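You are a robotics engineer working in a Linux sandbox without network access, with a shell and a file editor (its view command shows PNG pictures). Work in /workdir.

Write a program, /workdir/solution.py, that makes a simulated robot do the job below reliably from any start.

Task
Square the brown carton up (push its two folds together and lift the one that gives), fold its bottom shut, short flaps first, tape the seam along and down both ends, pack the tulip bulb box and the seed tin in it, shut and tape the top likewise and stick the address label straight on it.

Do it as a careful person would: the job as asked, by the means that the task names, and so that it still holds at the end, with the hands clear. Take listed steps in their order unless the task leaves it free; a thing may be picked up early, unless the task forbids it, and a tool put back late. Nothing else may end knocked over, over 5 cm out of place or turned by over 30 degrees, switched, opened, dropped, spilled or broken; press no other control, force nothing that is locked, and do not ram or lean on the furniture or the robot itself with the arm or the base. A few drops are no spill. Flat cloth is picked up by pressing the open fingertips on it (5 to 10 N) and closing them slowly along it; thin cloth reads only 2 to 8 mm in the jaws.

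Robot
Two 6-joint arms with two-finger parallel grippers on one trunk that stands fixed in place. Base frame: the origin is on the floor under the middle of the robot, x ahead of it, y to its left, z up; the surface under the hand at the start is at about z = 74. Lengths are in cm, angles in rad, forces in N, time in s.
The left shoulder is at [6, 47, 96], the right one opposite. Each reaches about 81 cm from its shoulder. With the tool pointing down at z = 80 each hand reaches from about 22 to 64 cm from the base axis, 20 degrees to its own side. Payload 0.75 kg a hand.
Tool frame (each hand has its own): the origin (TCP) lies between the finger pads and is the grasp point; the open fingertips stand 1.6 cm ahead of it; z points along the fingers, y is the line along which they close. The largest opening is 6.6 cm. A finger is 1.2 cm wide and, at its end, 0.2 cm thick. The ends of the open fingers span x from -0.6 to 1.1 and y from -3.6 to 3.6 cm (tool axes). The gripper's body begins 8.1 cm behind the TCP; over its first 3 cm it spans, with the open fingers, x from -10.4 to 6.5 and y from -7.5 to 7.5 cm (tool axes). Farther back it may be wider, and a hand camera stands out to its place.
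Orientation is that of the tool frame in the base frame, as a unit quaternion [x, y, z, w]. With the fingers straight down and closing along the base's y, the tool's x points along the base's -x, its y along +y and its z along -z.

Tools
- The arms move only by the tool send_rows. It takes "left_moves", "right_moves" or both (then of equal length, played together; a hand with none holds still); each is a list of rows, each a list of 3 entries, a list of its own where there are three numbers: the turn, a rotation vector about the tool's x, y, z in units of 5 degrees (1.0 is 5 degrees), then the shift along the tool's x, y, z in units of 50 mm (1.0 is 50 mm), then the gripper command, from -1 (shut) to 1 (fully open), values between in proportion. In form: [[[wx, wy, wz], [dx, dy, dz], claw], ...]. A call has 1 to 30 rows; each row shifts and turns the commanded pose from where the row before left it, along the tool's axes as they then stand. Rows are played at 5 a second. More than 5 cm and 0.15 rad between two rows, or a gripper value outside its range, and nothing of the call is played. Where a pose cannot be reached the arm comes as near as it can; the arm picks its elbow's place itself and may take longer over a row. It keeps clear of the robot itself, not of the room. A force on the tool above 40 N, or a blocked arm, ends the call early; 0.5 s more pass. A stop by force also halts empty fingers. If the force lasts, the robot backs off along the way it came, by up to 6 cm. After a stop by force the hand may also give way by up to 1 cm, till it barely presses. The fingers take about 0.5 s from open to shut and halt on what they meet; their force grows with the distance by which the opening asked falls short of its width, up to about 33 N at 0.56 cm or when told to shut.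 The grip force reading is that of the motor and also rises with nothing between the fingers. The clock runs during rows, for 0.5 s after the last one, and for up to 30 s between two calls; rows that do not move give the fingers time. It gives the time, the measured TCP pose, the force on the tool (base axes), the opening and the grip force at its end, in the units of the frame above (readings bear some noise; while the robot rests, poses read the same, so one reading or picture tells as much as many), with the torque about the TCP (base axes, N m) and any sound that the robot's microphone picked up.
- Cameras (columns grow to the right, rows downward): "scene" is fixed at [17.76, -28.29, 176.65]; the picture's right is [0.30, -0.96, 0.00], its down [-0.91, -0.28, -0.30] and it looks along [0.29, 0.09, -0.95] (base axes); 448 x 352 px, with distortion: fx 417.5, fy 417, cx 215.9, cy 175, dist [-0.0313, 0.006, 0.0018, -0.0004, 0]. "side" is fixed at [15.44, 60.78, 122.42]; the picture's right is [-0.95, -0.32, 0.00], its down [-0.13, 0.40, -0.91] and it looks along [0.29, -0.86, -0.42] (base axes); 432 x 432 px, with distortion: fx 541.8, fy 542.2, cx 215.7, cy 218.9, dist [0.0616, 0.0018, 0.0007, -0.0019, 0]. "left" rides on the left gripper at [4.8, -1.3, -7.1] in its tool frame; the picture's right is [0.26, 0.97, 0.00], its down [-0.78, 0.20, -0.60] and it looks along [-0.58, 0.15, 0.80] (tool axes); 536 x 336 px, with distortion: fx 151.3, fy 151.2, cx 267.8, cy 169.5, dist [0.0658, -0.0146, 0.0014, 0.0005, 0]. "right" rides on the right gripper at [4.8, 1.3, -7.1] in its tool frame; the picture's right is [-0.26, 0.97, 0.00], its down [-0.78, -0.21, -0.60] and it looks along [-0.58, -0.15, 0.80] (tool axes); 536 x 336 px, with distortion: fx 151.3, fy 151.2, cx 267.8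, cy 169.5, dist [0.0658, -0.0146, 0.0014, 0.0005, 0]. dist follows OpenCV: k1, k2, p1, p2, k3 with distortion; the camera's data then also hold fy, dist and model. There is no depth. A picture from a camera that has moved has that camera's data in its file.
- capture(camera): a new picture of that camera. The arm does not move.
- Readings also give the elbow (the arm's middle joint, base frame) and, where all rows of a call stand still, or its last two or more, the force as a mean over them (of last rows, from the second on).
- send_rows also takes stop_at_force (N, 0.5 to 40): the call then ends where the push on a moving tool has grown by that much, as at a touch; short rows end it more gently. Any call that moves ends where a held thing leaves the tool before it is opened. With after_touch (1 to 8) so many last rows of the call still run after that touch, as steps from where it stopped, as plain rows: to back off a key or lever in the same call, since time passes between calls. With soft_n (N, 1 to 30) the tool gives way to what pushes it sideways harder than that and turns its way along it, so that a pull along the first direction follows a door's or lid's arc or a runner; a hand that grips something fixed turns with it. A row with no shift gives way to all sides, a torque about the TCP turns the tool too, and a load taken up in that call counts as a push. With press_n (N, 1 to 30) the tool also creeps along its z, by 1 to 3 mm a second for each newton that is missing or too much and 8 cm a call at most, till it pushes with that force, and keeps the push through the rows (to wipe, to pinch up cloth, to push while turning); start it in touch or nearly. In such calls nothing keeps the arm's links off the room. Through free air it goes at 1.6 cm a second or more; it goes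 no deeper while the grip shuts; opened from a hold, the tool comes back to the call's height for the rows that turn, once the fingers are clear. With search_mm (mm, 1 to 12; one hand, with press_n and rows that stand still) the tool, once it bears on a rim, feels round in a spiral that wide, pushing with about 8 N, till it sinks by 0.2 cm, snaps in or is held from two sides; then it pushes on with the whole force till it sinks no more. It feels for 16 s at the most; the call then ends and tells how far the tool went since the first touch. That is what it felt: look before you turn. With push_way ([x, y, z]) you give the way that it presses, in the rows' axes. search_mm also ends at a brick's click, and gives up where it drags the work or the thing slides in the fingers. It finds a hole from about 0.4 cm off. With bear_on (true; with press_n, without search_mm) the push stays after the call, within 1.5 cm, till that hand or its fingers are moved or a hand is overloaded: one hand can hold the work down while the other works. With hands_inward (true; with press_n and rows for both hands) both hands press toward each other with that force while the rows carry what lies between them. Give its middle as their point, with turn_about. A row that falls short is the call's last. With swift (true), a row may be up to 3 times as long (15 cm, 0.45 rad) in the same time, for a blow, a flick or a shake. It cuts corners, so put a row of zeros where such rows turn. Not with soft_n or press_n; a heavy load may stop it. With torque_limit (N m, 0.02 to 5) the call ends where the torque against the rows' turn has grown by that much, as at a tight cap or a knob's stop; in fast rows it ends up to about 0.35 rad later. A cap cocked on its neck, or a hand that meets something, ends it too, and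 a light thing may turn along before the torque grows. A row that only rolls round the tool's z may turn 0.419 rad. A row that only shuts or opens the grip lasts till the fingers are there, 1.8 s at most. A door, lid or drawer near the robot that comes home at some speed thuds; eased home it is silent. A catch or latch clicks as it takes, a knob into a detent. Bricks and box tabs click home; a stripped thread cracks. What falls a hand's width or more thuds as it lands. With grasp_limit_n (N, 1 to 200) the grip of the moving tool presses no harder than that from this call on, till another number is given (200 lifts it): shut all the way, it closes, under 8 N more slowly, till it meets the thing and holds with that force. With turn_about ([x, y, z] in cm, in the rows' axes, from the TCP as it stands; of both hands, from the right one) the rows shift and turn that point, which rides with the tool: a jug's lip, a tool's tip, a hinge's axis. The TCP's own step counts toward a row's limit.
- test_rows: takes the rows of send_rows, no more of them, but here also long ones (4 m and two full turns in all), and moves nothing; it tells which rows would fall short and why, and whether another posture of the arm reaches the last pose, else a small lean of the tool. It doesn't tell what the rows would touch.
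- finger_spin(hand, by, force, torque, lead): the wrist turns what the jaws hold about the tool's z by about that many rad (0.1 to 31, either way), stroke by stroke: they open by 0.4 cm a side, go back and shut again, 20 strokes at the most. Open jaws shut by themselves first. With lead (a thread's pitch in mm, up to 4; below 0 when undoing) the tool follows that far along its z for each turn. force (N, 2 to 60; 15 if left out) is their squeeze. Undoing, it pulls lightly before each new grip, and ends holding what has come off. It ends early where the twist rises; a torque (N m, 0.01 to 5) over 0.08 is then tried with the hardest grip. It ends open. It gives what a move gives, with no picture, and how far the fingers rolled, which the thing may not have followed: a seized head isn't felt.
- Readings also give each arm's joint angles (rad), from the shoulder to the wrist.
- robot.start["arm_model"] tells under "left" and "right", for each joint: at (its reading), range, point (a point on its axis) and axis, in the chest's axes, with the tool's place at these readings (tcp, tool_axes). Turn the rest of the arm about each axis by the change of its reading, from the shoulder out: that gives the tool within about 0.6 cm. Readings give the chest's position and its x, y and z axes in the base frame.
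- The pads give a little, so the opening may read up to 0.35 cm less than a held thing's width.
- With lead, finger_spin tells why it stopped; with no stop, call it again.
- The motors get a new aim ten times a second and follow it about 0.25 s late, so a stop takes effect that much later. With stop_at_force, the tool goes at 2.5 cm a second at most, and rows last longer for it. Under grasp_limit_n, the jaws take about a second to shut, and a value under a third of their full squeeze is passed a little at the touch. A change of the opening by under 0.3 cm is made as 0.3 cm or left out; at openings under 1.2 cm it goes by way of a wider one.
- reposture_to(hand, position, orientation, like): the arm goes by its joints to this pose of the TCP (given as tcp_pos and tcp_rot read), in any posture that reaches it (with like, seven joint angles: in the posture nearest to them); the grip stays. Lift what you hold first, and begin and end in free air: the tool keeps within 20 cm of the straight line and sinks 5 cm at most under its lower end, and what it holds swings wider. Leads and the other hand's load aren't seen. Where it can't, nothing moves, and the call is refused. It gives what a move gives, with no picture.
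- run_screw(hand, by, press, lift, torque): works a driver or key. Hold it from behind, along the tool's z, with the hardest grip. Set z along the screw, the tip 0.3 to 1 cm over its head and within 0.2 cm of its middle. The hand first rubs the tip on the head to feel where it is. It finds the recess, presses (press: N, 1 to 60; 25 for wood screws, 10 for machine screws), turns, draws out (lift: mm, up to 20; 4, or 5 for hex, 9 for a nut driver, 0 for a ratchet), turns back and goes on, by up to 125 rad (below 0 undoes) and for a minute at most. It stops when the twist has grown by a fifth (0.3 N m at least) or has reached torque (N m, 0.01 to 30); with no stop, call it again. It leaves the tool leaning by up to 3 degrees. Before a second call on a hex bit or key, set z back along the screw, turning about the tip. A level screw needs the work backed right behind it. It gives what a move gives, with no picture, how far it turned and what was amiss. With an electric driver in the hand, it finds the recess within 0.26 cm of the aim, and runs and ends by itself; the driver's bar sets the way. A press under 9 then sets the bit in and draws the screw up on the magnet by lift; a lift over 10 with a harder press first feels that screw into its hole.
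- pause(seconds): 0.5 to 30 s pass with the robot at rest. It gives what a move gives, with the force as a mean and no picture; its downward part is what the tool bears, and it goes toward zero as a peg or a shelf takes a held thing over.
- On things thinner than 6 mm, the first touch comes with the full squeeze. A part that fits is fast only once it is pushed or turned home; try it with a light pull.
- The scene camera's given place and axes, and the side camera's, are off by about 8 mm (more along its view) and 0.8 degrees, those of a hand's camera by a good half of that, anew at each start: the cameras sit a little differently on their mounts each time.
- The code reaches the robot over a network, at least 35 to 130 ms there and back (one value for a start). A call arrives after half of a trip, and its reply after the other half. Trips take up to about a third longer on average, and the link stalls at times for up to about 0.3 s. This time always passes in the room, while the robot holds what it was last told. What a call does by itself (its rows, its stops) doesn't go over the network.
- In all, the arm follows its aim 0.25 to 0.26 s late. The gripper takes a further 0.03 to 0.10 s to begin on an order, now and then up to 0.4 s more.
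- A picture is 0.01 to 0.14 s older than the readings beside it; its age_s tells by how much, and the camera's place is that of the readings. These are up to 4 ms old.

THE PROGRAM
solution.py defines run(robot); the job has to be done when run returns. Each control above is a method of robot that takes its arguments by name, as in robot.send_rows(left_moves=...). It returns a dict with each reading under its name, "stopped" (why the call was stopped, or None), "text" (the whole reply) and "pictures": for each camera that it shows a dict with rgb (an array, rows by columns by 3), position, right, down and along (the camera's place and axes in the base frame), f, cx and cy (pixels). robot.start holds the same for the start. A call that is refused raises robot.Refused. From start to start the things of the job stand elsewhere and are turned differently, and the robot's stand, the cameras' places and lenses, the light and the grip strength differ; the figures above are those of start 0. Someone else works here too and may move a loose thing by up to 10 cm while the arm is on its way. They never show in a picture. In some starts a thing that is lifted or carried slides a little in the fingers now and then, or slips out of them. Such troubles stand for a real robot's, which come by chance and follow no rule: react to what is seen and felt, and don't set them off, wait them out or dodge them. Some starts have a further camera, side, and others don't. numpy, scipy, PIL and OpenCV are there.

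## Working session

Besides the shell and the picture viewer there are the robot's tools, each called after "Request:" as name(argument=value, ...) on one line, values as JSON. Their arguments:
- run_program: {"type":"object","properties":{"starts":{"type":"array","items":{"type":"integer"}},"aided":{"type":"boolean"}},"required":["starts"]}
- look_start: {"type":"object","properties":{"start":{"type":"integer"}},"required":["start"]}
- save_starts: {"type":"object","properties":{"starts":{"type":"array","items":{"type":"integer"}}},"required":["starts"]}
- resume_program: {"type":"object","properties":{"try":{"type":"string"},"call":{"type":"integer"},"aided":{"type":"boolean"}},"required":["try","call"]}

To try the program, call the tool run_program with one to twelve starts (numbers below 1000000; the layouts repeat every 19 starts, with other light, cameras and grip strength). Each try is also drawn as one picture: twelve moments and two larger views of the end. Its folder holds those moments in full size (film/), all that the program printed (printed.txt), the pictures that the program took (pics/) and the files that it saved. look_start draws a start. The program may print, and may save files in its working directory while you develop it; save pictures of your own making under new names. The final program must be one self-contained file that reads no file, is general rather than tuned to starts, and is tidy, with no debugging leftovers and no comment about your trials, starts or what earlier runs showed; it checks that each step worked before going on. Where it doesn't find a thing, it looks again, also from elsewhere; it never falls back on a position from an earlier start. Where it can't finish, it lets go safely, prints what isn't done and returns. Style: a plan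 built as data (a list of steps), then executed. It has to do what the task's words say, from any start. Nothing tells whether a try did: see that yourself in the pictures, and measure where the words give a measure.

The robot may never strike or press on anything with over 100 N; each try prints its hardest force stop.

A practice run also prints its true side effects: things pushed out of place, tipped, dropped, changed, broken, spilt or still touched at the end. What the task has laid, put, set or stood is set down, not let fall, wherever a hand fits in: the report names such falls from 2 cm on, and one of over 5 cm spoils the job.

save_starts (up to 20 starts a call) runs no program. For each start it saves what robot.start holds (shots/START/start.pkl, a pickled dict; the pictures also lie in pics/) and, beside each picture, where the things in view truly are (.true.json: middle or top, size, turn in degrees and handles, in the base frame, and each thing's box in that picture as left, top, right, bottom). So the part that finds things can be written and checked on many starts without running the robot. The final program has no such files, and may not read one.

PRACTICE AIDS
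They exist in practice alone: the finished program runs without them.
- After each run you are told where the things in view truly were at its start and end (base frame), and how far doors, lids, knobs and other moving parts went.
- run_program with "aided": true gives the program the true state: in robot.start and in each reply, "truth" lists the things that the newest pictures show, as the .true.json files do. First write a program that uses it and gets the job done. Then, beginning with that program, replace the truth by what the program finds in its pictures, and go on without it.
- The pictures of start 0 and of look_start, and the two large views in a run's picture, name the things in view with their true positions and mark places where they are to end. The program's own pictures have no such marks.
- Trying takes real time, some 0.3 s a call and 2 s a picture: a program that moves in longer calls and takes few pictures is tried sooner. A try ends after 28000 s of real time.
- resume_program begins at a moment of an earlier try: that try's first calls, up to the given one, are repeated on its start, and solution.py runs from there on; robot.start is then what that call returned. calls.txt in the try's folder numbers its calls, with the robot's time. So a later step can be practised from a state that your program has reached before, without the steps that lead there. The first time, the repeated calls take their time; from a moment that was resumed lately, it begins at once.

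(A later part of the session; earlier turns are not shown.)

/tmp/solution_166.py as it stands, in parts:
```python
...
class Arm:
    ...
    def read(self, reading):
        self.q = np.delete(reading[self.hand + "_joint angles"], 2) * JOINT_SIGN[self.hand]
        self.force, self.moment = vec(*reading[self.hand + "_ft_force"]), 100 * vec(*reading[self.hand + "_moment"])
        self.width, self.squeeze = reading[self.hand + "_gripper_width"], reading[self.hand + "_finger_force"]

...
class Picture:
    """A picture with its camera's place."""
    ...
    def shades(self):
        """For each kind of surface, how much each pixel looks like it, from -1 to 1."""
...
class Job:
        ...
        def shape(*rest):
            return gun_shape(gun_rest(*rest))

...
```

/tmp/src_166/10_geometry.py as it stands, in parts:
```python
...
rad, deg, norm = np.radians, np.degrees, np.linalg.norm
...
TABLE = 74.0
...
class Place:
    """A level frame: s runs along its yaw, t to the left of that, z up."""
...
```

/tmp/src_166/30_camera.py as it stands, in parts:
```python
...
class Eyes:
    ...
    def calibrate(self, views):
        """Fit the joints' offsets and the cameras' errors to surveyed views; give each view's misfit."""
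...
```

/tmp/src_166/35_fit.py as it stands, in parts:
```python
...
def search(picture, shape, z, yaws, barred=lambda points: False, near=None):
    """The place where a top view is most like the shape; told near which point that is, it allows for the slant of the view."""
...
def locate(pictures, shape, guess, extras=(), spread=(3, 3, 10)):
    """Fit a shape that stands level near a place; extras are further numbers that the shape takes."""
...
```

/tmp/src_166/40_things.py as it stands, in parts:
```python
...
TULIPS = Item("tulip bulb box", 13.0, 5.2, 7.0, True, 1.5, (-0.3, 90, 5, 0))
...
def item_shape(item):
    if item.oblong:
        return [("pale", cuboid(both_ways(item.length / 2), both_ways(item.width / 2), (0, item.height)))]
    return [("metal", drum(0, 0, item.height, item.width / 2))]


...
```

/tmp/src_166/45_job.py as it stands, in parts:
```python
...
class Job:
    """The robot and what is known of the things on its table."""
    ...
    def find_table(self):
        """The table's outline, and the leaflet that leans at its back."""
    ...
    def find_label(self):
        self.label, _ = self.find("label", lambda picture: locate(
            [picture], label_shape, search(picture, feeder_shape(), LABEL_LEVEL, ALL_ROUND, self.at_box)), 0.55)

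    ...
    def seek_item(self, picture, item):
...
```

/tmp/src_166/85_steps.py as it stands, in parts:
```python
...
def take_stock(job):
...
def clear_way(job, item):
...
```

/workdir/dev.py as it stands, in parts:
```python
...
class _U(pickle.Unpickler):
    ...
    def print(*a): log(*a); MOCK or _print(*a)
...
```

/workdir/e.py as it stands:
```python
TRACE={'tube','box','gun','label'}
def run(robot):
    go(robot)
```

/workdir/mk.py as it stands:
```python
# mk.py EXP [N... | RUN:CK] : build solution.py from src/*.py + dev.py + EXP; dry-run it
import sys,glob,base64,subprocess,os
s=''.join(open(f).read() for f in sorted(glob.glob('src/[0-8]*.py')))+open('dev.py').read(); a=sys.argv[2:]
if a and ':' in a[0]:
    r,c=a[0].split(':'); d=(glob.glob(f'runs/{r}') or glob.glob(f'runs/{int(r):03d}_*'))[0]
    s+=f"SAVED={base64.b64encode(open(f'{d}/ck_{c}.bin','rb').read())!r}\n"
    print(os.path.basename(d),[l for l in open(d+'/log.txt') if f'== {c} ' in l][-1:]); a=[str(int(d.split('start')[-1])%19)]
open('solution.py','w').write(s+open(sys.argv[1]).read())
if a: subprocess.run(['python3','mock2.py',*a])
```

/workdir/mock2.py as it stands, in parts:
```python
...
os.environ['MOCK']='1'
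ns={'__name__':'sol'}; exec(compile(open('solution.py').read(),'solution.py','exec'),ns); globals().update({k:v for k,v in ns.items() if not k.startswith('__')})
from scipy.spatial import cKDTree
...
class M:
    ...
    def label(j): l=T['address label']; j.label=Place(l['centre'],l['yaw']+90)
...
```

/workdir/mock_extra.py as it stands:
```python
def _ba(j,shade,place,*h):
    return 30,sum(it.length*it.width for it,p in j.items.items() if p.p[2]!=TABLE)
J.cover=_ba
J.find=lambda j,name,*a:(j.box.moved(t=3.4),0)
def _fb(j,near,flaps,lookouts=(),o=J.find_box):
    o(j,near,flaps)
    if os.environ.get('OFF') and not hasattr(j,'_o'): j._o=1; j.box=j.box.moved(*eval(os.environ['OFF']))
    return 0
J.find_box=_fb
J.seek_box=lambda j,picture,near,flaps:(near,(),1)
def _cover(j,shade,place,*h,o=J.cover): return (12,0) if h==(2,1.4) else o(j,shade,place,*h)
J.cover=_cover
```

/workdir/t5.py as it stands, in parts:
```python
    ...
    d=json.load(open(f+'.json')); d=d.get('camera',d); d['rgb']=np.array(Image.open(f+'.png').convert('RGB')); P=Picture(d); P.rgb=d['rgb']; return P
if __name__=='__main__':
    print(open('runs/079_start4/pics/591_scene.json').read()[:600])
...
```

```bash
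cd /workdir; ls runs/167_start401/pics/*.png | tr '\n' ' ' | sed 's#runs/167_start401/pics/##g'; echo; ls runs/167_start1018/pics/*.png | tr '\n' ' '| sed 's#runs/167_start1018/pics/##g'; echo; sed -n 1,125p src/30_camera.py; cat src/35_fit.py; sed -n 112,140p src/45_job.py; grep -n "Item\|def item_shape" -A6 src/40_things.py | head -60
```

```text
000_left.png 000_right.png 000_scene.png 000_side.png 006_scene.png 009_left.png 013_left.png 016_left.png 020_left.png 023_left.png 027_left.png 030_left.png 034_left.png 037_scene.png 040_right.png 044_right.png 048_right.png 051_right.png 055_right.png 058_right.png 062_right.png 065_right.png 068_scene.png 073_left.png 079_right.png 085_scene.png 089_left.png 095_right.png 
000_left.png 000_right.png 000_scene.png 000_side.png 006_scene.png 009_left.png 013_left.png 016_left.png 020_left.png 023_left.png 027_left.png 030_left.png 034_left.png 037_scene.png 040_right.png 044_right.png 048_right.png 051_right.png 055_right.png 058_right.png 062_right.png 065_right.png 068_scene.png 078_left.png 086_scene.png 095_left.png 102_scene.png 111_left.png 118_scene.png 127_left.png 


# ---------------------------------------------------------------- pictures and calibration

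CELL = 0.25  # cell size of top views
TABLE_COLOUR = vec(4.55, 4.82, 4.57)  # logarithms of its red, green and blue
SURVEY = {  # joint angles that show each hand camera the table in many ways
    "left": [(-1.0, 0.35, 1.6, 0.6, 0.7, -1.85), (-0.78, 0.35, 1.4, -0.1, 1.2, -0.85),
             (-1.0, 0.7, 1.05, -0.8, 0.6, -0.7), (-0.9, 0.25, 1.6, -0.05, 1.0, 0.2),
             (-0.45, 0.05, 1.95, -0.85, 1.05, 0.9), (-1.1, 0.45, 1.25, 0.05, 1.3, 1.4),
             (-0.76, 0.3, 1.5, -0.1, 1.15, 2.1), (-0.8, 0.4, 1.35, -0.75, 0.7, 2.6)],
    "right": [(0.15, -0.24, 2.17, 0.0, 1.17, -1.9), (0.8, -0.05, 1.95, -0.1, 1.05, -1.2),
              (0.5, 0.05, 2.05, 0.85, 0.9, -0.1), (0.65, -0.05, 2.1, -0.45, 0.9, 0.5),
              (-0.05, -0.2, 2.3, 1.25, 1.4, 0.85), (-0.3, -0.2, 2.25, 1.05, 1.0, 1.4),
              (0.9, 0.5, 1.1, -0.2, 1.4, 1.65), (0.7, 0.1, 1.6, 0.0, 1.35, 2.3)]}


class Picture:
    """A picture with its camera's place."""

    covered = True  # whether the grey arms may hide something in it

    def __init__(self, data, cast=0):
        log = np.log(np.asarray(data["rgb"], np.float32) + 12)
        table = (log @ (-1, 2, -1) > 0.3) & (log[..., 1] - log[..., 0] > 0.04)
        self.cast = np.median(log[table], 0) - TABLE_COLOUR if table.mean() > 0.01 else cast
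        self.log = (log - self.cast).astype(np.float32)  # with the table as the measure of the light
        self.p = vec(*data["position"])
        self.R = frame(vec(*data["along"]), vec(*data["right"]))
        self.K = np.array([[data["f"], 0, data["cx"]], [0, data.get("fy", data["f"]), data["cy"]], [0, 0, 1]])
        self.dist = vec(*data.get("dist", [0] * 5))

    @cached_property
    def shades(self):
        """For each kind of surface, how much each pixel looks like it, from -1 to 1."""
        red, green, blue = np.moveaxis(self.log, -1, 0)
        warm, yellow, light = red - green, green - blue, (self.log - TABLE_COLOUR).mean(-1)

        def shade(*terms):
            return np.clip(np.min(terms, 0), -1, 1).astype(np.float32)

        colourless = shade((warm + 0.13) / 0.1, (0.16 - warm) / 0.08, (0.21 - yellow) / 0.1)
        return {"card": shade((warm + 0.02) / 0.15, (yellow - 0.18) / 0.12),
                "lit card": shade((warm + 0.02) / 0.15, (light - 0.05) / 0.3),
                "red": shade((warm - 0.35) / 0.2, (0.36 - yellow) / 0.2),
                "grey": shade((warm + 0.16) / 0.06, (0.12 - warm) / 0.06, (0.13 - yellow) / 0.06, (0.05 - light) / 0.15),
                "metal": shade(colourless, (light + 0.12) / 0.2),
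                "pale": shade(colourless, (light - 0.05) / 0.25),
                "paper": shade(colourless, (light - 0.3) / 0.3)}

    def nudge(self, by):
        self.p, self.R = self.p + by[:3], rot(by[3:]) @ self.R

    def pixel(self, points):
        local = (np.asarray(points) - self.p) @ self.R
        x, y = np.moveaxis(local[..., :2] / np.maximum(local[..., 2:], 1e-3), -1, 0)
        k1, k2, p1, p2, k3 = self.dist
        r = np.minimum(x * x + y * y, 4.5)
        gain = 1 + r * (k1 + r * (k2 + r * k3))
        bent = [x * gain + 2 * p1 * x * y + p2 * (r + 2 * x * x), y * gain + p1 * (r + 2 * y * y) + 2 * p2 * x * y]
        return np.stack(bent, -1) * np.diag(self.K)[:2] + self.K[:2, 2]

    def ray(self, pixels):
        pixels = np.asarray(pixels, float)
        flat = cv2.undistortPoints(pixels.reshape(-1, 1, 2), self.K, self.dist).reshape(pixels.shape)
        return np.concatenate([flat, np.ones_like(flat[..., :1])], -1) @ self.R.T

    def ground(self, pixels, z):
        """Where the rays through these pixels meet height z."""
        ray = self.ray(pixels)
        return self.p + ray * (z - self.p[2]) / ray[..., 2:]

    def sample(self, image, points):
        """The image's values at a two-dimensional array of points."""
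        where = np.clip(self.pixel(points), -9, 2000).astype(np.float32)
        return cv2.remap(image, where[..., 0], where[..., 1], cv2.INTER_LINEAR)


def floor_grid(z=TABLE, cell=CELL):
    x, y = np.meshgrid(np.arange(85, 10, -cell), np.arange(50, -85, -cell), indexing="ij")
    return np.stack([x, y, np.full_like(x, z)], -1)


def morph(mask, operation, radius):
    size = 2 * int(radius) + 1
    disk = cv2.getStructuringElement(cv2.MORPH_ELLIPSE, (size, size))
    return cv2.morphologyEx(mask.astype(np.uint8), operation, disk) > 0


def largest(mask):
    labels, count = ndimage.label(mask)
    return labels == 1 + np.argmax(np.bincount(labels.ravel())[1:]) if count else mask


def blur(image, sigma):
    return cv2.GaussianBlur(image.astype(np.float32), (0, 0), sigma)


def is_green(log):
    return (log[..., 1] - log[..., 0] > 0.13) & (log[..., 1] - log[..., 2] > 0.05)


def is_brown(log):
    warmth = log[..., 0] - log[..., 1]
    return (warmth > 0.08) & (warmth < 0.45) & (log[..., 1] - log[..., 2] > 0.2)


def table_map(scene):
    """Points on the table and the flat carton, and which of them are that."""
    points = floor_grid()
    log = scene.sample(scene.log, points)
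    card = morph(largest(morph(is_brown(log), cv2.MORPH_OPEN, 4)), cv2.MORPH_CLOSE, 8)
    wood = largest(morph(is_green(log), cv2.MORPH_CLOSE, 2))
    points[..., 2] += blur(morph(card, cv2.MORPH_DILATE, 1), 2)
    return points, morph(morph(wood | card, cv2.MORPH_CLOSE, 3), cv2.MORPH_ERODE, 4)


def drift(points, camera):
    """How what is seen at points of a level plane drifts as the camera shifts and turns."""
    ray = points - camera
    move = np.concatenate([np.broadcast_to(np.eye(3), (len(ray), 3, 3)), np.cross(np.eye(3), ray[:, None])], 1)
    return move[..., :2] - ray[:, None, :2] * move[..., 2:] / ray[:, None, 2:]


def mismatch(scene, picture, flat, points, usable, scale):


# ---------------------------------------------------------------- fitting shapes to pictures
# A shape is a list of convex parts, each given by the shade that it shows and by its corners.

def cuboid(s, t, z):
    return vec(*product(*map(np.atleast_1d, (s, t, z))))


def drum(s, t, z, radius):
    return np.vstack([cuboid(s + radius * cos(angle), t + radius * sin(angle), z) for angle in range(0, 360, 15)])


def search(picture, shape, z, yaws, barred=lambda points: False, near=None):
    """The place where a top view is most like the shape; told near which point that is, it allows for the slant of the view."""
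    cell = 0.5
    half = int(max(norm(corners[:, :2], axis=1).max() for _, corners in shape) / cell) + (5 if near is None else 15)
    views = [picture.sample(picture.shades[shade], floor_grid(z + corners[:, 2].max(), cell)) for shade, corners in shape]
    grid, found = floor_grid(z, cell), []
    penalty = 9.0 * barred(grid)
    for yaw in yaws:
        likeness = -penalty
        for (_, corners), view in zip(shape, views):
            corners = corners @ turn(Z, yaw).T
            if near is not None:
                rays = picture.p - near - corners
                corners = corners + rays * (corners[:, 2].max() - corners[:, 2:]) / rays[:, 2:]
            inside = np.zeros((2 * half + 1,) * 2, np.uint8)
            cv2.fillConvexPoly(inside, cv2.convexHull((half - corners[:, 1::-1] / cell).round().astype(np.int32)), 1)
            ring = morph(inside, cv2.MORPH_DILATE, 4) & (inside == 0)
            likeness = likeness + cv2.filter2D(view, -1, inside / inside.sum() - ring / ring.sum())
        found.append((likeness.max(), Place(grid.reshape(-1, 3)[likeness.argmax()], yaw)))
    return max(found, key=lambda f: f[0])[1]


def rim(picture, corners):
    """Weights of the corners that give points round a part's silhouette, and the outward way at each."""
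    local = (corners - picture.p) @ picture.R
    hull = cv2.convexHull((local[:, :2] / np.maximum(local[:, 2:], 0.1)).astype(np.float32), returnPoints=False)[:, 0]
    weights, sides, pick = [], [], np.eye(len(corners))
    for a, b in zip(hull, np.roll(hull, -1)):
        across = np.cross(corners[b] - corners[a], unit(corners[a] - picture.p))
        count = int(norm(across) / 0.7 + 0.6)
        weights += [pick[a] + (i + 0.5) / count * (pick[b] - pick[a]) for i in range(count)]
        sides += [corners[b] - corners[a]] * count
    points = np.reshape(weights, (-1, len(corners))) @ corners
    along = picture.pixel(points + 0.01 * np.reshape(sides, (-1, 3))) - picture.pixel(points)
    return np.reshape(weights, (-1, len(corners))), along[:, ::-1] * (1, -1) / norm(along, axis=1, keepdims=True).clip(1e-9)


def edges(picture, model, x, steps, reach):
    """How far (cm) the pictured edges lie outside the model's, where they show, and how that changes with x."""
    parts, variants = model(x), [model(x + step) for step in np.diag(steps)]
    hulls = [cv2.convexHull(picture.pixel(corners).astype(np.float32)) for _, corners in parts]
    found = []
    for i, (shade, corners) in enumerate(parts):
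        weights, outward = rim(picture, corners)
        pixels = picture.pixel(weights @ corners)
        scale = norm(picture.pixel(weights @ corners + 0.1 * picture.R[:, 0]) - pixels, axis=1).clip(1e-3) / 0.1
        line = pixels[:, None] + np.linspace(-reach, reach, 15)[:, None] * (outward * scale[:, None])[:, None]
        profile, grey = (cv2.remap(picture.shades[kind], *np.moveaxis(line.clip(-9, 2000).astype(np.float32), -1, 0),
                                   cv2.INTER_LINEAR, borderValue=np.nan) for kind in (shade, "grey"))
        inner, outer = np.nan_to_num(profile[:, :2].mean(1)), np.nan_to_num(profile[:, -2:].mean(1))
        screened = picture.covered | (picture.ground(pixels, STAND_TOP)[:, 0] < STAND_FRONT + reach + 0.5)
        hidden = np.isnan(profile).any(1) | (grey[:, -2:].mean(1) > 0) & screened & (shade != "paper")
        offsets = reach * (2 * np.nan_to_num(profile.mean(1)) - inner - outer) / np.maximum(inner - outer, 0.1)
        slopes = np.column_stack([((picture.pixel(weights @ variant[i][1]) - pixels) * outward).sum(1) / scale
                                  for variant in variants])
        alike = [hull for j, hull in enumerate(hulls) if j != i and parts[j][0] == shade]
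        free = [all(cv2.pointPolygonTest(hull, beyond, False) < 0 for hull in alike)
                for beyond in (pixels + 0.6 * outward * scale[:, None]).tolist()]
        found.append([values[free] for values in (offsets, slopes, (inner - outer > 0.9) & ~hidden, hidden)])
    return [np.concatenate(part) for part in zip(*found)]


def fit(pictures, model, start, spread, reaches=(2.4, 2.4, 1.5, 1.5, 0.9, 0.9, 0.7)):
    """The numbers x that make model(x) match the pictures, and the share of its open edges that then do."""
    spread, change = vec(*spread), np.zeros(len(start))
    for reach in reaches:
        found = [edges(picture, model, start + change * spread, 0.02 * spread, reach) for picture in pictures]
        offset, slope, shown, hidden = map(np.concatenate, zip(*found))
        slope, step = slope / 0.02, 0 * change
        for _ in range(3):
            weight = shown / ((0.25 * reach) ** 2 + (offset - slope @ step) ** 2) / 3
            step = np.linalg.solve((slope.T * weight) @ slope + np.eye(len(step)), (slope.T * weight) @ offset - change)
        change = change + step
    matched = shown & (np.abs(offset - slope @ step) < 0.3)
    return start + change * spread, matched.sum() / max((~hidden).sum(), 0.5 * len(hidden))


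def locate(pictures, shape, guess, extras=(), spread=(3, 3, 10)):
    """Fit a shape that stands level near a place; extras are further numbers that the shape takes."""
    def model(x):
        place = Place((*x[:2], guess.p[2]), x[2])
        return [(shade, place.world(corners)) for shade, corners in shape(*x[3:])]

    x, match = fit(pictures, model, vec(*guess.p[:2], guess.yaw, *extras), spread)
    return Place((*x[:2], guess.p[2]), x[2]), x[3:], match


def best_fit(fits):
    return max(fits, key=lambda found: found[-1])
            if not home or match > 0.55 and norm(place.p - home.p) < 4:
                return place, rest, match
            return fitted(pictures, GUN_RESTS, 4) if len(pictures) > 1 else (place, rest, 0)

        pictures, home = [], self.places and self.places["gun"].moved(z=TABLE - GUN_LEVEL)
        place, (roll, dip) = self.find("tape gun", seek, 0.34, ["right"])
        lift, self.gun_tilt = gun_rest(roll, dip)
        self.gun, self.gun_roll = place.moved(*lift), 90 * round(abs(roll) / 90)

    @property
    def gun_at_home(self):
        home = self.places["gun"]
        return self.gun_roll == 0 and norm(self.gun.at(9) - home.at(9)) < 4 and abs(wrap(self.gun.yaw - home.yaw)) < 20

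    def seek_item(self, picture, item):
        near = [(block, 7) for block in self.leaflet] + [(block, 1) for block in feeder_blocks(self.label)]
        near += [(item_block(TULIPS, self.items[TULIPS]), 1)] if item == TIN else []

        def barred(points):
            return np.any([self.inland(points) < -1, *[block.distance(points, level=True) < by for block, by in near]], 0)

        guesses = [search(picture, item_shape(item), TABLE, range(0, 180, 10) if item.oblong else [0], barred)]
        guesses += [self.items[item]] if item in self.items else []
        return best_fit(locate([picture], lambda: item_shape(item), guess) for guess in guesses)

    def find_item(self, item):
        self.items[item], _ = self.find(item.name, lambda picture: self.seek_item(picture, item), 0.6)
        return self.items[item]

20:Item = namedtuple("Item", "name length width height oblong weight stowage")
21:TULIPS = Item("tulip bulb box", 13.0, 5.2, 7.0, True, 1.5, (-0.3, 90, 5, 0))
22:TIN = Item("seed tin", 5.5, 5.5, 7.5, False, 1.0, (-5.7, 141, 1, 16))
23-
24-
25-def both_ways(half):
26-    return -half, half
27-
28-
--
56:def item_shape(item):
57-    if item.oblong:
58-        return [("pale", cuboid(both_ways(item.length / 2), both_ways(item.width / 2), (0, item.height)))]
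59-    return [("metal", drum(0, 0, item.height, item.width / 2))]
60-
61-
62-def label_shape():
```

```bash
cd /workdir && cat > t100.py <<'E'
import json,sys,numpy as np,cv2
from PIL import Image
ns={'__name__':'sol'}; exec(compile(open(sys.argv[1] if len(sys.argv)>1 else '/tmp/solution_166.py').read(),'s','exec'),ns); globals().update({k:v for k,v in ns.items() if not k.startswith('__')})
def load(f):
    d=json.load(open(f[:-4]+'.json')); d['rgb']=np.array(Image.open(f).convert('RGB')); return Picture(d),d['rgb']
if __name__=='__main__':
    rows=[]
    for f in ('runs/167_start401/pics/068_scene.png','runs/167_start401/pics/073_left.png','runs/167_start1018/pics/068_scene.png','runs/167_start1018/pics/078_left.png'):
        P,rgb=load(f); s=np.repeat(((P.shades['pale']+1)*127).astype(np.uint8)[...,None],3,2)
        im=np.zeros((352,1072,3),np.uint8); im[:rgb.shape[0],:rgb.shape[1]]=rgb[:352,:536]; im[:rgb.shape[0],536:536+rgb.shape[1]]=s[:352,:536]; rows.append(im); print(P.cast.round(2),rgb.shape)
    Image.fromarray(np.vstack(rows)).save('v/a.png')
E
sed -i 's/im\[:rgb.shape\[0\],:rgb.shape\[1\]\]=rgb\[:352,:536\]; im\[:rgb.shape\[0\],536:536+rgb.shape\[1\]\]=s\[:352,:536\]/im[:,:536]=cv2.resize(rgb,(536,352)); im[:,536:]=cv2.resize(s,(536,352))/' t100.py; python3 t100.py
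```

```text
[0.12 0.17 0.18] (352, 448, 3)
[0.13 0.16 0.14] (336, 536, 3)
[-0.08 -0.09 -0.09] (352, 448, 3)
[-0.35 -0.34 -0.28] (336, 536, 3)
```

View /workdir/v/a.png

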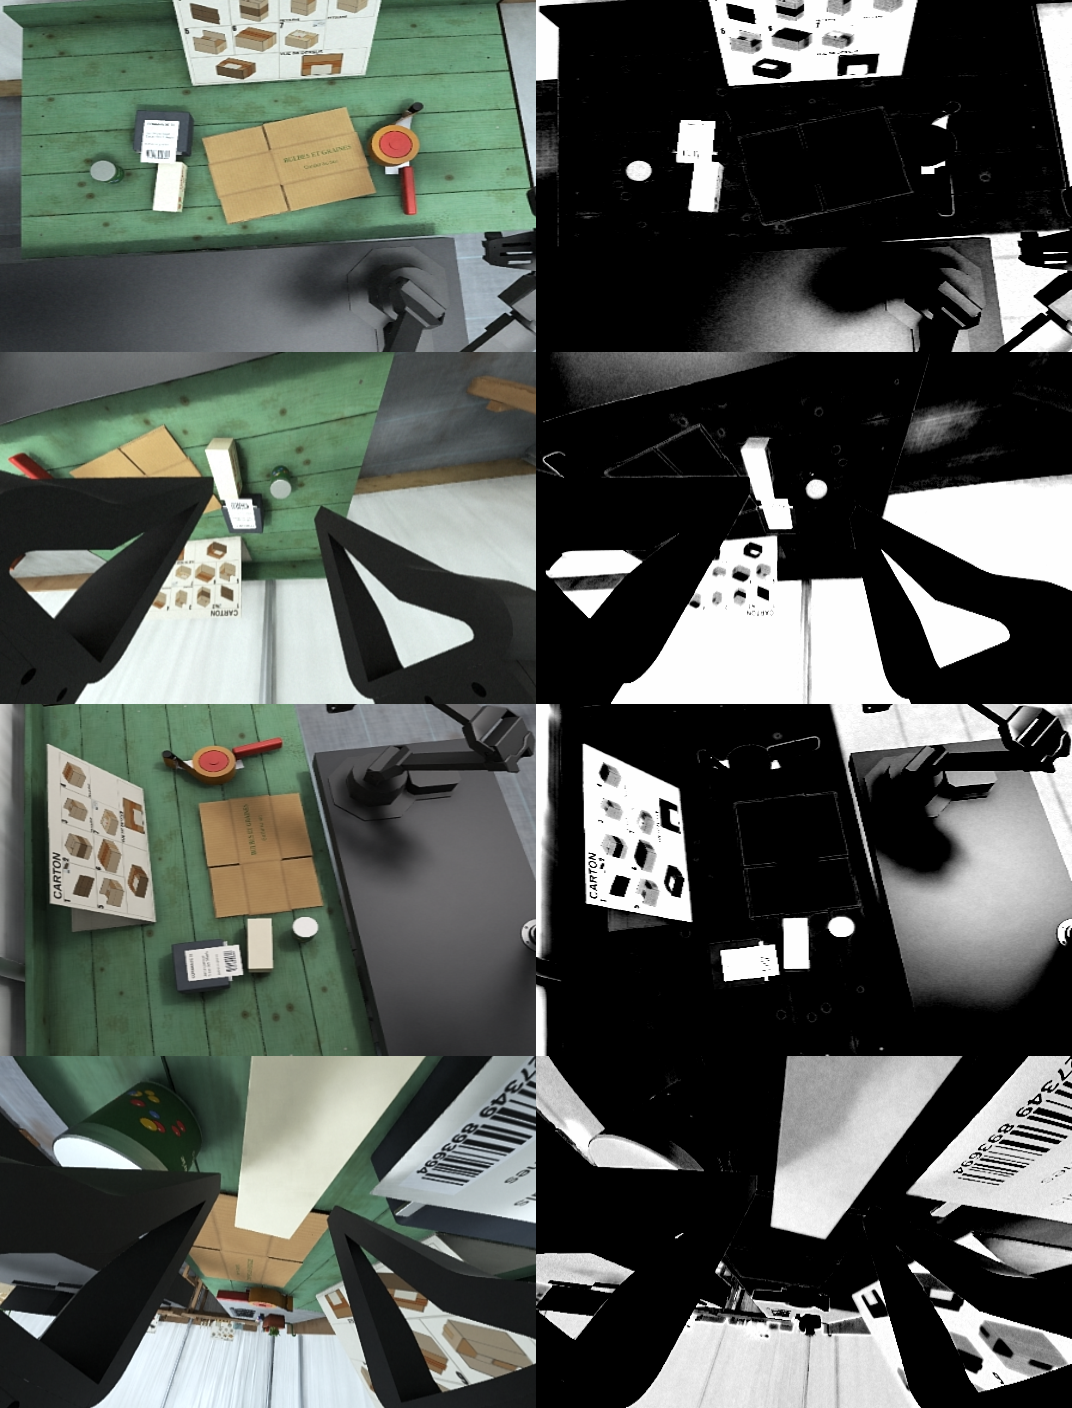

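```bash
cd /workdir && sed -n 150,252p src/30_camera.py; cat runs/167_start1018/pics/078_left.json | head -c 600; sed -n 125,170p src/70_pack.py; grep -n "def feeder_blocks" -A5 src/40_things.py; grep -n "def label_shape" -A8 src/40_things.py
```

```text
    ours, theirs, cells = ours[inside], theirs[inside], cells[inside].astype(float)
    error = ours - theirs * np.clip((ours.std(0) + 0.01) / (theirs.std(0) + 0.01), 0.7, 1.4)
    error -= np.median(error, 0)
    J = np.einsum("nfk,npk->nfp", slope, np.concatenate([drift(cells, picture.p), -drift(cells, scene.p)], 1))
    noise = np.maximum(1.5 * np.median(np.abs(error), 0), 0.008) + 0.25 * scale * norm(slope, axis=-1)
    trust = np.minimum(1, 30 / small(near[crop])[inside])[:, None] * cell / max(scale, 0.5)
    weighted = (J * (trust**2 / 30 / (noise**2 + 0.25 * error**2))[..., None]).reshape(-1, 12)
    return weighted.T @ J.reshape(-1, 12), weighted.T @ error.ravel(), np.corrcoef(ours[:, 0], theirs[:, 0])[0, 1]


def register(scene, picture, points, usable):
    """Move a hand picture's camera till its top view matches the scene's; give the fit's weights."""
    soft = blur(picture.log, 0.7)
    flat = morph(morph(is_green(soft) | is_brown(soft), cv2.MORPH_CLOSE, 2), cv2.MORPH_ERODE, 1).astype(np.float32)
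    given, prior = Pose(picture.p, picture.R), np.diag(vec(1.5, 1.5, 1.5, 0.1, 0.1, 0.1) ** -2)
    for scale in (2.5, 1.2, 0.6, 0.3):
        for gain in (1.5, 1.5, 1.5, 1, 1):
            found = mismatch(scene, picture, flat, points, usable, scale)
            if found is None:
                return None
            H, slope, likeness = found
            moved = np.r_[picture.p - given.p, rotvec(picture.R @ given.R.T)]
            picture.nudge(gain * np.linalg.solve(H[:6, :6] + prior, slope[:6] - prior @ moved))
    return H if likeness > 0.8 else None


class Eyes:
    """Takes pictures and knows where the cameras truly are."""

    def __init__(self, rig):
        self.rig = rig
        self.scene_error = np.zeros(6)
        self.mounts, self.latest = {}, {}
        self.casts = {camera: Picture(data).cast for camera, data in rig.robot.start["pictures"].items()}
        for hand, arm in rig.arms.items():
            picture, tool = Picture(rig.robot.start["pictures"][hand]), forward(hand, arm.q)
            self.mounts[hand] = Pose(tool.R.T @ (picture.p - tool.p), tool.R.T @ picture.R)

    def capture(self, camera):
        return Picture(self.rig.robot.capture(camera=camera)["pictures"][camera], self.casts[camera])

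    def joints(self, hand, picture):
        """The joint readings that go with a hand picture."""
        R = picture.R @ self.mounts[hand].R.T
        return inverse(hand, Pose(picture.p - R @ self.mounts[hand].p, R), self.rig.arms[hand].q)

    def camera(self, arm, q):
        tool, mount = arm.true(q), self.mounts[arm.hand]
        R = tool.R @ mount.R
        return Pose(tool.p + tool.R @ mount.p + R @ arm.mount[:3], R @ rot(arm.mount[3:]))

    def look(self, camera="scene"):
        """A picture with its camera's true place; the same one till an arm has moved."""
        moves, picture = self.latest.get(camera, (None, None))
        if moves == self.rig.moves:
            return picture
        picture = self.capture(camera)
        self.latest[camera] = self.rig.moves, picture
        if camera == "scene":
            picture.nudge(self.scene_error)
            picture.covered = not all(arm.parked for arm in self.rig.arms.values())
        else:
            picture.p, picture.R = self.camera(self.rig.arms[camera], self.joints(camera, picture))
        return picture

    def survey(self, hand):
        """Find the hand camera's place, as the scene camera has it, in many postures."""
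        scene, shots = self.capture("scene"), []
        for q in SURVEY[hand]:
            self.rig.swing(**{hand: vec(*q)})
            self.rig.stay(hand, rows=2)
            picture = self.capture(hand)
            shots.append((picture, self.joints(hand, picture)))
        self.rig.swing(**{hand: PARK[hand]})
        points, usable = table_map(scene)
        fits = [(picture, q, register(scene, picture, points, usable)) for picture, q in shots]
        return [(hand, q, Pose(picture.p, picture.R), H) for picture, q, H in fits if H is not None]

    def calibrate(self, views):
        """Fit the joints' offsets and the cameras' errors to surveyed views; give each view's misfit."""
        spread = np.r_[0.5, 0.5, 0.8, rad([0.5] * 3), np.tile(
            np.r_[rad([1.2, 0.4, 0.4, 3, 2, 2]), [0.15] * 3, 0.35, 0.35, 0.6, rad([0.35] * 3)], 2)]
        slack = np.diag(vec(0.1, 0.1, 0.1, 0.002, 0.002, 0.002) ** 2)
        terms = [(np.linalg.solve(H[:6, :6], H[:6, 6:]),
                  np.linalg.cholesky(np.linalg.inv(np.linalg.inv(H[:6, :6]) + slack)).T) for *_, H in views]

        def errors(x):
            self.scene_error, *parts = np.split(x * spread, [6, 12, 15, 21, 27, 30])
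            for i, arm in enumerate(self.rig.arms.values()):
                arm.offset, arm.base, arm.mount = parts[3 * i:3 * i + 3]
            found = []
            for (hand, q, seen, _), (coupling, weight) in zip(views, terms):
                model = self.camera(self.rig.arms[hand], q)
                error = np.r_[model.p - seen.p, rotvec(model.R @ seen.R.T)]
                found.append(weight @ (error + coupling @ self.scene_error))
            return np.array(found)

        x, trust = np.zeros(len(spread)), np.ones((len(views), 1))
        for _ in range(4):
            x = least_squares(lambda v: np.r_[(trust * errors(v)).ravel(), v], x, method="lm", xtol=1e-3).x
            misfit = (errors(x) ** 2).sum(1)
            trust = (1 + misfit[:, None] / 20) ** -0.5
        return misfit
{"position": [38.03, -0.66, 88.61], "right": [0.989, 0.1103, -0.0984], "down": [0.1435, -0.5559, 0.8188], "along": [0.0355, -0.8239, -0.5657], "f": 151.3, "cx": 267.8, "cy": 169.5, "fy": 151.2, "dist": [0.0658, -0.0146, 0.0014, 0.0005, 0], "model": "radial", "age_s": 0.095}def over_item(item, place, up=0, tilt=0, lean=0):
    """The TCP pose at the top of an item that tilts toward the shoulder; the fingers also lean along the item."""
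    R = turn(np.cross(heading(azimuth(place.p - SHOULDER["left"])), Z), tilt)
    return Pose(place.at(z=up) + (item.height - 0.02 * lean) * R[:, 2], R @ aim(place.yaw, 90 - lean))


def grasps(item, place):
    """The item's place, turned to each way in which the fingers can take it."""
    outward = azimuth(place.p - SHOULDER["left"])
    if item.oblong:
        return sorted((place, place.moved(yaw=180)), key=lambda turned: abs(wrap(turned.yaw - outward)))
    return [Place(place.p, outward + by) for by in (0, 45, -45, 90, -90, 135, -135)]


def carry(job, item, ways):
    """Take an item by its top along the best of ways(place): over it, at it, ..., just over its goal, at its goal."""
    rig, place = job.rig, job.items[item]
    path = best_way(rig.left, ways(place),
                    clear=lambda way: job.clearance(hand_points(way[:2] + way[-1:] * (not job.box)), item))
    job.trace("az", job.clearance(hand_points(path[:2]), item))
    rig.left.grip = 1
    rig.fly(left=path)
    rig.move(left=shifted(path[1], 4 * Z))
    rig.settle("left")
    job.confirm_item(item)
    rig.move(left=path[1], step=1)
    rig.jaws(rows=6, limit=15, left=-1)
    job.trace("item", item)
    if abs(rig.left.width - item.width) > 0.8:
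        raise Trouble(f"the fingers missed the {item.name}")
    rig.move(left=path[2:-3], step=2.5, push={"left": item.weight * Z})
    rig.settle("left", within=0.25)
    rig.move(left=path[-3], step=1.5)
    for by in ((0, 0), (0.7, 0), (0.3, 0.8), (0.3, -0.8), (-0.7, 0)):  # a little aside where it comes to bear too high
        above, down = (shifted(pose, job.places["packing"].way(*by)) for pose in path[-2:])
        rig.move(left=above, step=1.5)
        rig.settle("left", within=0.25)
        rig.move(left=down, step=0.7, hold=1)
        job.trace("item", item)
        if rig.left.pose.p[2] < down.p[2] + 1:
            break
    rig.left.push, rig.left.trim = 0 * Z, np.zeros(6)
    rig.jaws(left=grip_for(item.width + 0.9))
    rig.move(left=path[:-5:-1][1:], step=2)
    rig.park()

108:def feeder_blocks(label):
109-    return [Block(label, (-3.3, 8.6), (-6.2, 6.2), (-9, 0)), Block(label, (-5.7, 0), (-3.8, 3.8), (-3, 0))]
110-
111-
112-def gun_blocks(gun):
113-    return [Block(gun, s, t, (-4, 2.9)) for s, t in (((-6, 6), (-1.2, 1.2)), ((5, 18), (-3, 8)), ((18, 24.7), (-4.5, 3)))]
62:def label_shape():
63-    return [("paper", cuboid(both_ways(LABEL[0] / 2), both_ways(LABEL[1] / 2), 0))]
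64-
65-
66-def feeder_shape():
67-    """The label, and the feeder's top on three sides of it."""
68-    rims = ((6.2, 8.5), (-6, 6)), ((-3, 8), (4.3, 6)), ((-3, 8), (-6, -4.3))
69-    return label_shape() + [("grey", cuboid(s, t, 0)) for s, t in rims]
70-
```

```bash
cd /workdir && cat > t101.py <<'E'
from t100 import *
class E:
    def look(s,*a): return s.P
def jobfor(f):
    j=Job.__new__(Job); j.eyes=E(); j.eyes.P,_=load(f); j.eyes.P.covered=False; j.items={}; j.box=None; j.look_out=lambda h:j.eyes.P
    j.find_label(); j.find_table(); return j
if __name__=='__main__':
  for f in ('runs/167_start401/pics/068_scene.png','runs/167_start401/pics/085_scene.png','runs/167_start1018/pics/068_scene.png'):
    j=jobfor(f); P=j.eyes.P; print(j.label.p.round(1),j.label.yaw)
    p,_,m=j.seek_item(P,TULIPS); print(p.p.round(1),round(p.yaw),m)
    t=Place((35.2,-0.4,TABLE),172) if '401' in f else Place((38.7,-7.2,TABLE),-97)
    p,_,m=locate([P],lambda:item_shape(TULIPS),t); print(' from truth',p.p.round(1),round(p.yaw),m)
  for n in ('078','095','111','127'):
    P,_=load(f'runs/167_start1018/pics/{n}_left.png')
    p,_,m=locate([P],lambda:item_shape(TULIPS),t); print(' hand',p.p.round(1),round(p.yaw),m)
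  P,_=load('runs/167_start401/pics/073_left.png'); j=jobfor('runs/167_start401/pics/068_scene.png');p,_,m=j.seek_item(P,TULIPS); print(p.p.round(1),round(p.yaw),m)
E
python3 t101.py
```

```text
[47.   1.4 81.5] -7.969804250758902
[35.2  0.5 74. ] 171 0.8181818181818182
 from truth [35.2  0.5 74. ] 171 0.8181818181818182
[47.   1.4 81.5] -7.9792681045024825
[35.2  0.5 74. ] 171 0.8181818181818182
 from truth [35.2  0.5 74. ] 171 0.8181818181818182
[48.  -4.2 81.5] -0.3969739148366935
[37.6 -8.7 74. ] 83 0.8214285714285714
 from truth [37.6 -8.5 74. ] -97 0.8035714285714286
 hand [39.  -5.3 74. ] -99 1.0
 hand [39.  -5.4 74. ] -99 1.0
 hand [39.  -5.2 74. ] -99 1.0
 hand [39.  -5.3 74. ] -98 1.0
[36.5  1.4 74. ] 162 0.5384615384615384
```

Request:
save_starts(starts=[401])

```text
shots/401: start.pkl, pics/000_scene.true.json, pics/000_right.true.json, pics/000_left.true.json, pics/000_side.true.json
```

```bash
cd /workdir && python3 mk.py e.py && cat > replay.py <<'E'
import os,sys
os.environ['FF']='1'
args=sys.argv[1:]; sys.argv=sys.argv[:1]
exec(open('mock2.py').read())
from PIL import Image
def pic(f):
    d=json.load(open(f[:-4]+'.json')); d['rgb']=np.array(Image.open(f).convert('RGB')); return d
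class R(M):
    def __init__(s,run):
        M.__init__(s,run.split('start')[1]); s.F={c:sorted(glob.glob(f'runs/{run}/pics/*_{c}.png'))[1:] for c in ('scene','left','right')}
    def capture(s,camera):
        f=s.F[camera].pop(0) if len(s.F[camera])>1 else s.F[camera][0]
        return {'pictures':{camera:pic(f)},'truth':s.truth}
def calibrated(run):
    m=R(run); j=Job(m); j.trace=lambda *a:print(a) if a[0]=='misfit' else 0
    j.report=lambda n,p,e,match,P:print('  see',n,p.p.round(1),round(p.yaw),round(match,2))
    calibrate(j); print('scene error',j.eyes.scene_error.round(3)); return j
if __name__=='__main__':
  for run in args:
    j=calibrated(run)
    try:
        take_stock(j); clear_way(j,TULIPS)
    except Trouble as e: print(e)
E
export OMP_NUM_THREADS=1; (python3 replay.py 167_start401 > /tmp/m1.txt 2>&1 & python3 replay.py 167_start1018 > /tmp/m2.txt 2>&1; wait; tail -n 20 /tmp/m1.txt /tmp/m2.txt | cut -c1-200)
```

```text
==> /tmp/m1.txt <==
('misfit', array([ 1.74,  1.03,  5.2 ,  0.73,  2.61,  1.02,  1.41,  5.46, 11.11,  1.42,  1.44,  1.73,  5.71,  3.35,  0.94,  1.21]))
scene error [ 0.18  0.01  0.51 -0.01 -0.    0.  ]
  see label [47.6  0.5 81.5] -8 0.89
  see tape gun [ 30.9 -54.6  74. ] -1 0.81
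  see lying carton [37.1 -9.7 74. ] -80 0.98
  see tulip bulb box [ 75.4 -85.5  74. ] 0 0.15
  see tulip bulb box [35.5 -1.6 74. ] 162 0.48
  see tulip bulb box [ 50.4 -84.5  74. ] 90 0.02
the tulip bulb box is not to be seen

==> /tmp/m2.txt <==
('misfit', array([0.38, 0.98, 0.97, 0.28, 0.91, 0.12, 0.32, 1.44, 2.24, 3.11, 2.61, 4.15, 2.9 , 5.55, 3.2 , 2.49]))
scene error [ 0.82  0.19  0.15  0.   -0.    0.  ]
  see label [49.4 -3.7 81.5] 0 0.96
  see tape gun [ 30.7 -68.3  74. ] 9 0.78
  see lying carton [ 35.4 -16.5  74. ] -90 0.99
  see tulip bulb box [38.9 -8.2 74. ] 83 0.82
  see seed tin [ 28.8 -10.1  74. ] 0 1.0
  see tulip bulb box [38.9 -8.2 74. ] 83 0.82
  see tulip bulb box [39.  -7.2 74. ] 83 1.0
the tulip bulb box has been moved
```

```bash
cd /workdir && grep -h "see tulip\|see seed" runs/151_start31[45]/log.txt | sed 's/  */ /g' | head -20; grep -n "def report" -A28 dev.py | cut -c1-170
```

```text
 see tulip bulb box (30.3,10.8,22) m=1.00 #57 err [0.3 0.3] -1
 see seed tin (35.6,21.9,-0) m=1.00 #57 err [0.3 0. ] 22
 see tulip bulb box (30.3,10.8,22) m=1.00 #57 err [0.3 0.3] -1
 see tulip bulb box (30.3,10.8,22) m=0.00 #64 err [-7.5 5.1] 2
 see tulip bulb box (38.0,6.0,20) m=1.00 #70 err [0.2 0.3] -0
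 see tulip bulb box (38.0,5.9,20) m=1.00 #78 err [0.2 0.2] 0
 see tulip bulb box (48.7,28.0,20) m=0.89 #93 err [0.4 0.3] -0
 see seed tin (35.6,21.9,-0) m=1.00 #93 err [0.3 0. ] 22
 see seed tin (35.5,22.0,-0) m=1.00 #98 err [0.2 0.1] 22
 see seed tin (34.3,29.9,-0) m=1.00 #110 err [0.3 0. ] 22
 see tulip bulb box (48.7,28.0,20) m=0.86 #421 err [0.4 0.3] -0
 see tulip bulb box (48.5,28.0,20) m=1.00 #427 err [0.2 0.3] 0
 see seed tin (34.3,29.9,-0) m=1.00 #441 err [0.3 0. ] 22
 see seed tin (34.1,30.0,0) m=1.00 #446 err [0.1 0.1] 22
 see tulip bulb box (39.0,-7.4,83) m=0.88 #57 err [ 0.3 -0.2] -0
 see seed tin (28.6,-10.1,-0) m=1.00 #57 err [ 0.2 -0.2] 44
 see tulip bulb box (39.0,-7.4,83) m=0.88 #57 err [ 0.3 -0.2] -0
 see tulip bulb box (39.0,-7.3,83) m=1.00 #65 err [ 0.3 -0.1] -0
 see tulip bulb box (52.1,15.6,84) m=0.88 #81 err [ 0.4 -0.1] -0
 see seed tin (28.6,-10.0,-0) m=1.00 #81 err [ 0.2 -0.1] 44
67:def report(job,name,place,extras,match,picture):
68-    r=job.rig.robot; T=r.truth; s=f"   see {name} {pl(place) if place else ''} {np.round(extras,1) if len(extras) else ''} m={match:.2f} #{r.n}"
69-    try:
70-        if name=='held': h=gun_pose(job,None); s+=f" true {deg(np.arctan2(h.R[0,0],h.R[2,0])):.1f} {(h.R.T@h.p).round(1)} roller err {(held_pose(*extras).p+held_pose(*
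71-        elif 'carton' in name:
72-            s+=' | '+describe(T); w=T['brown carton']
73-            if name[0]=='l': s+=f" front err {(place.at(LONG)-w['centre'])[:2].round(1)} {wrap(place.yaw-w['yaw'],90):.1f}"
74-            else: l=place.local(vec(*w['centre'])); s+=f" wall {l.round(1)} {wrap(place.yaw-w['yaw'],180):.1f}"
75-        else:
76-            t=T[{'label':'address label','tape gun':'red tape gun'}.get(name,name)]; c=t['handles'][0] if name=='tape gun' else t['centre']
77-            s+=f" err {(place.p-c)[:2].round(1)} {wrap(place.yaw-t['yaw'],90):.0f}"
78-    except Exception as e: pass
79-    log(s)
80-Job.report=report
81-def trace(job,k,*a):
82-    arm=job.rig.right; box=job.box; r=job.rig.robot
83-    if k=='step':
84-        if a[0]>FIRST: ck(job,str(a[0])); globals()['FIRST']=a[0]
85-        log('##',a[0],PLAN[a[0]].what)
86-        if MOCK: r.r.step=a[0]
87-        return
88-    if k=='places': log('   places',{n:pl(p) for n,p in job.places.items()},'from',pl(job.flat),'leaflet',[(pl(b.place),b.half.round()) for b in job.leaflet[:1]]); ret
89-    if k in('misfit','floor','az','pinch'): log('  ',k,*[np.round(x,{'misfit':0,'az':2}.get(k,1)) for x in a]); return
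90-    if MOCK: return
91-    if k=='hands': show(job,*HANDS); return
92-    aided=bool(r.all) and k in TRACE
93-    if k=='roller':
94-        f=lambda P:box.local(P.p+P.R@arm.lever).round(1); s=''
95-        if aided: h=gun_pose(job); P=arm.pose; G=box.R.T@P.R@h.R; s=f"true {box.local(P.p+P.R@(h.p+h.R@ROLLER)).round(1)} lean {deg(np.arctan2(G[0,0],-G[2,0])):.0f}"
```

```bash
cd /workdir && cat > t102.py <<'E'
import re,glob,numpy as np
R={'tulip':[],'seed':[]}; seen=set()
for f in sorted(glob.glob('runs/1[1-6][0-9]_start*/log.txt')):
    last={}
    for l in open(f):
        m=re.search(r'see (tulip|seed).*?\(([-\d.]+),([-\d.]+),([-\d]+)\).*m=([\d.]+) #(\d+) err \[([^\]]*)\]',l)
        if not m: continue
        n=int(m.group(6)); e=np.array(list(map(float,m.group(7).split()))); k=m.group(1); p=np.array([float(m.group(2)),float(m.group(3))])
        if k in last and 3<n-last[k][0]<10 and np.linalg.norm((p-e)-(last[k][3]-last[k][1]))<0.3:
            key=(f.split('start')[1],k,tuple((p/4).round()))
            if key not in seen: seen.add(key); R[k].append((np.linalg.norm(last[k][1]),np.linalg.norm(e),np.linalg.norm(e-last[k][1]),last[k][2],float(m.group(5))))
            del last[k]
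        else: last[k]=(n,e,float(m.group(5)),p)
for k,v in R.items():
    v=np.array(v); print(k,len(v),'scene err, hand err, diff, m scene, m hand'); print(np.percentile(v,[0,2,10,50,90,98,100],axis=0).round(2).T)
E
python3 t102.py; sed -n 92,125p src/45_job.py; sed -n 156,215p src/45_job.py
```

```text
tulip 231 scene err, hand err, diff, m scene, m hand
[[ 0.    0.1   0.22  0.45  0.89  7.17 10.05]
 [ 0.    0.    0.14  0.41  0.86  0.99  1.14]
 [ 0.    0.    0.    0.14  0.32  7.03  9.7 ]
 [ 0.    0.    0.81  0.93  1.    1.    1.  ]
 [ 0.71  0.81  0.87  1.    1.    1.    1.  ]]
seed 213 scene err, hand err, diff, m scene, m hand
[[0.000e+00 1.000e-01 1.400e-01 3.600e-01 8.400e-01 8.080e+00 4.083e+01]
 [0.000e+00 2.000e-02 1.000e-01 3.200e-01 7.600e-01 9.500e-01 4.075e+01]
 [0.000e+00 0.000e+00 0.000e+00 1.000e-01 2.200e-01 7.920e+00 6.330e+01]
 [0.000e+00 0.000e+00 1.000e+00 1.000e+00 1.000e+00 1.000e+00 1.000e+00]
 [3.800e-01 8.700e-01 1.000e+00 1.000e+00 1.000e+00 1.000e+00 1.000e+00]]
    def find_label(self):
        self.label, _ = self.find("label", lambda picture: locate(
            [picture], label_shape, search(picture, feeder_shape(), LABEL_LEVEL, ALL_ROUND, self.at_box)), 0.55)

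    def find_gun(self):
        """One view is enough for a gun that lies where it belongs; it takes two to tell how a fallen one rests."""
        def shape(*rest):
            return gun_shape(gun_rest(*rest))

        def guesses(view, rest):
            first = search(view, shape(*rest)[:2], TABLE, ALL_ROUND, self.at_box)
            return first, search(view, shape(*rest)[:2], TABLE, ALL_ROUND, self.at_box, first.p)

        def fitted(views, rests, give):
            return best_fit(locate(views, shape, guess, rest, (3, 3, 10, give, give))
                            for view, rest in product(views, rests) for guess in guesses(view, rest))

        def seek(picture):
            pictures.append(picture)
            place, rest, match = fitted([picture], GUN_RESTS[:1], 0.01)
            if not home or match > 0.55 and norm(place.p - home.p) < 4:
                return place, rest, match
            return fitted(pictures, GUN_RESTS, 4) if len(pictures) > 1 else (place, rest, 0)

        pictures, home = [], self.places and self.places["gun"].moved(z=TABLE - GUN_LEVEL)
        place, (roll, dip) = self.find("tape gun", seek, 0.34, ["right"])
        lift, self.gun_tilt = gun_rest(roll, dip)
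        self.gun, self.gun_roll = place.moved(*lift), 90 * round(abs(roll) / 90)

    @property
    def gun_at_home(self):
        home = self.places["gun"]
        return self.gun_roll == 0 and norm(self.gun.at(9) - home.at(9)) < 4 and abs(wrap(self.gun.yaw - home.yaw)) < 20

    def find_lying_carton(self):
        """From above, raised walls can look like a shifted carton; so they are also seen from the left."""
        angles, aside = ((2,), []) if self.angle < 8 else ((2, 15, 23, 33, 48, 68, 87, 105), [self.look_out("left")])

        def merit(found):
            place, (angle,), match = found
            return match - (min(0.03 * norm(place.p - self.flat.p) + 0.003 * abs(angle - self.angle), 0.15) if self.flat else 0)

        def seek(picture):
            return max((locate([picture, *aside], tube_shape, search(picture, tube_shape(angle), TABLE, range(-135, -39, 5)),
                               [angle], (3, 3, 10, min(angle / 2, 6))) for angle in angles), key=merit)

        self.flat, (self.angle,) = self.find("lying carton", seek, 0.6)

    def seek_box(self, picture, near, flaps):
        """Fit the standing carton near a place; failing that, where the most card shows, turned ever further."""
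        level, shut = near.p[2], flaps == SHUT
        loose = level == ON_FLAPS and not shut
        grid = floor_grid((TABLE + level + FLAP * (not shut)) / 2)
        card = (picture.sample(picture.shades["card"], grid) > 0) & (self.inland(grid) > -8)
        outline = largest(morph(ndimage.binary_fill_holes(card), cv2.MORPH_OPEN, 8))
        middle = (*grid[outline, :2].mean(0), level) if outline.any() else near.p

        def fitted(guess, shear=0):
            return locate([picture], lambda *x: box_shape(level, *x), guess,
                          (shear, *flaps, 0, 0), (2, 2, 8, 1 + 7 * loose, *FLAP_PLAY[flaps], 0.12, 0.12))

        fits = [fitted(near)] + [fitted(Place(middle, near.yaw + by)) for by in (0, -25, 25)]
        if best_fit(fits)[-1] < 0.7:
            fits += [fitted(Place(middle, near.yaw + by), 15 * loose) for by in range(-80, 81, 20)]
        return best_fit(fits)

    def find_box(self, near, flaps, lookouts=HANDS):
        self.box, (self.shear, *_) = self.find(
            "standing carton", lambda picture: self.seek_box(picture, near, flaps), 0.5 if flaps == SHUT else 0.6, lookouts)
        self.flaps = flaps

    def find_gun_in_hand(self):
        """See how far the gun has swung in the pinch, from above and from between the left fingers."""
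        tool, pictures = self.rig.right.pose, [self.eyes.look(), self.eyes.look("left")]
        shape = gun_shape() + [("card", cuboid((21, 24.3), (-2.2, -2), (-2.4, 2.4)))]

        def model(x):
            held = held_pose(*x)
            return [(shade, (corners @ held.R.T + held.p) @ tool.R.T + tool.p) for shade, corners in shape]

        x, match = best_fit(fit(pictures, model, vec(angle, *HELD[1:]), (8, 0.5, 0.2, 0.3, 1.5, 1.5))
                            for angle in range(20, 70, 8))
        self.report("held", None, x, match, pictures[0])
        if match < 0.08:
            raise Trouble("the tape gun is not to be seen in the hand")
        self.hold_gun(held_pose(*x))

    def hold_gun(self, held):
        self.held = held
        self.slant = deg(np.arctan2(held.R[0, 0], held.R[2, 0]))
        self.rig.right.bear(GUN_WEIGHT, *[held.p + held.R @ point for point in (GUN_CENTRE, ROLLER)])
```

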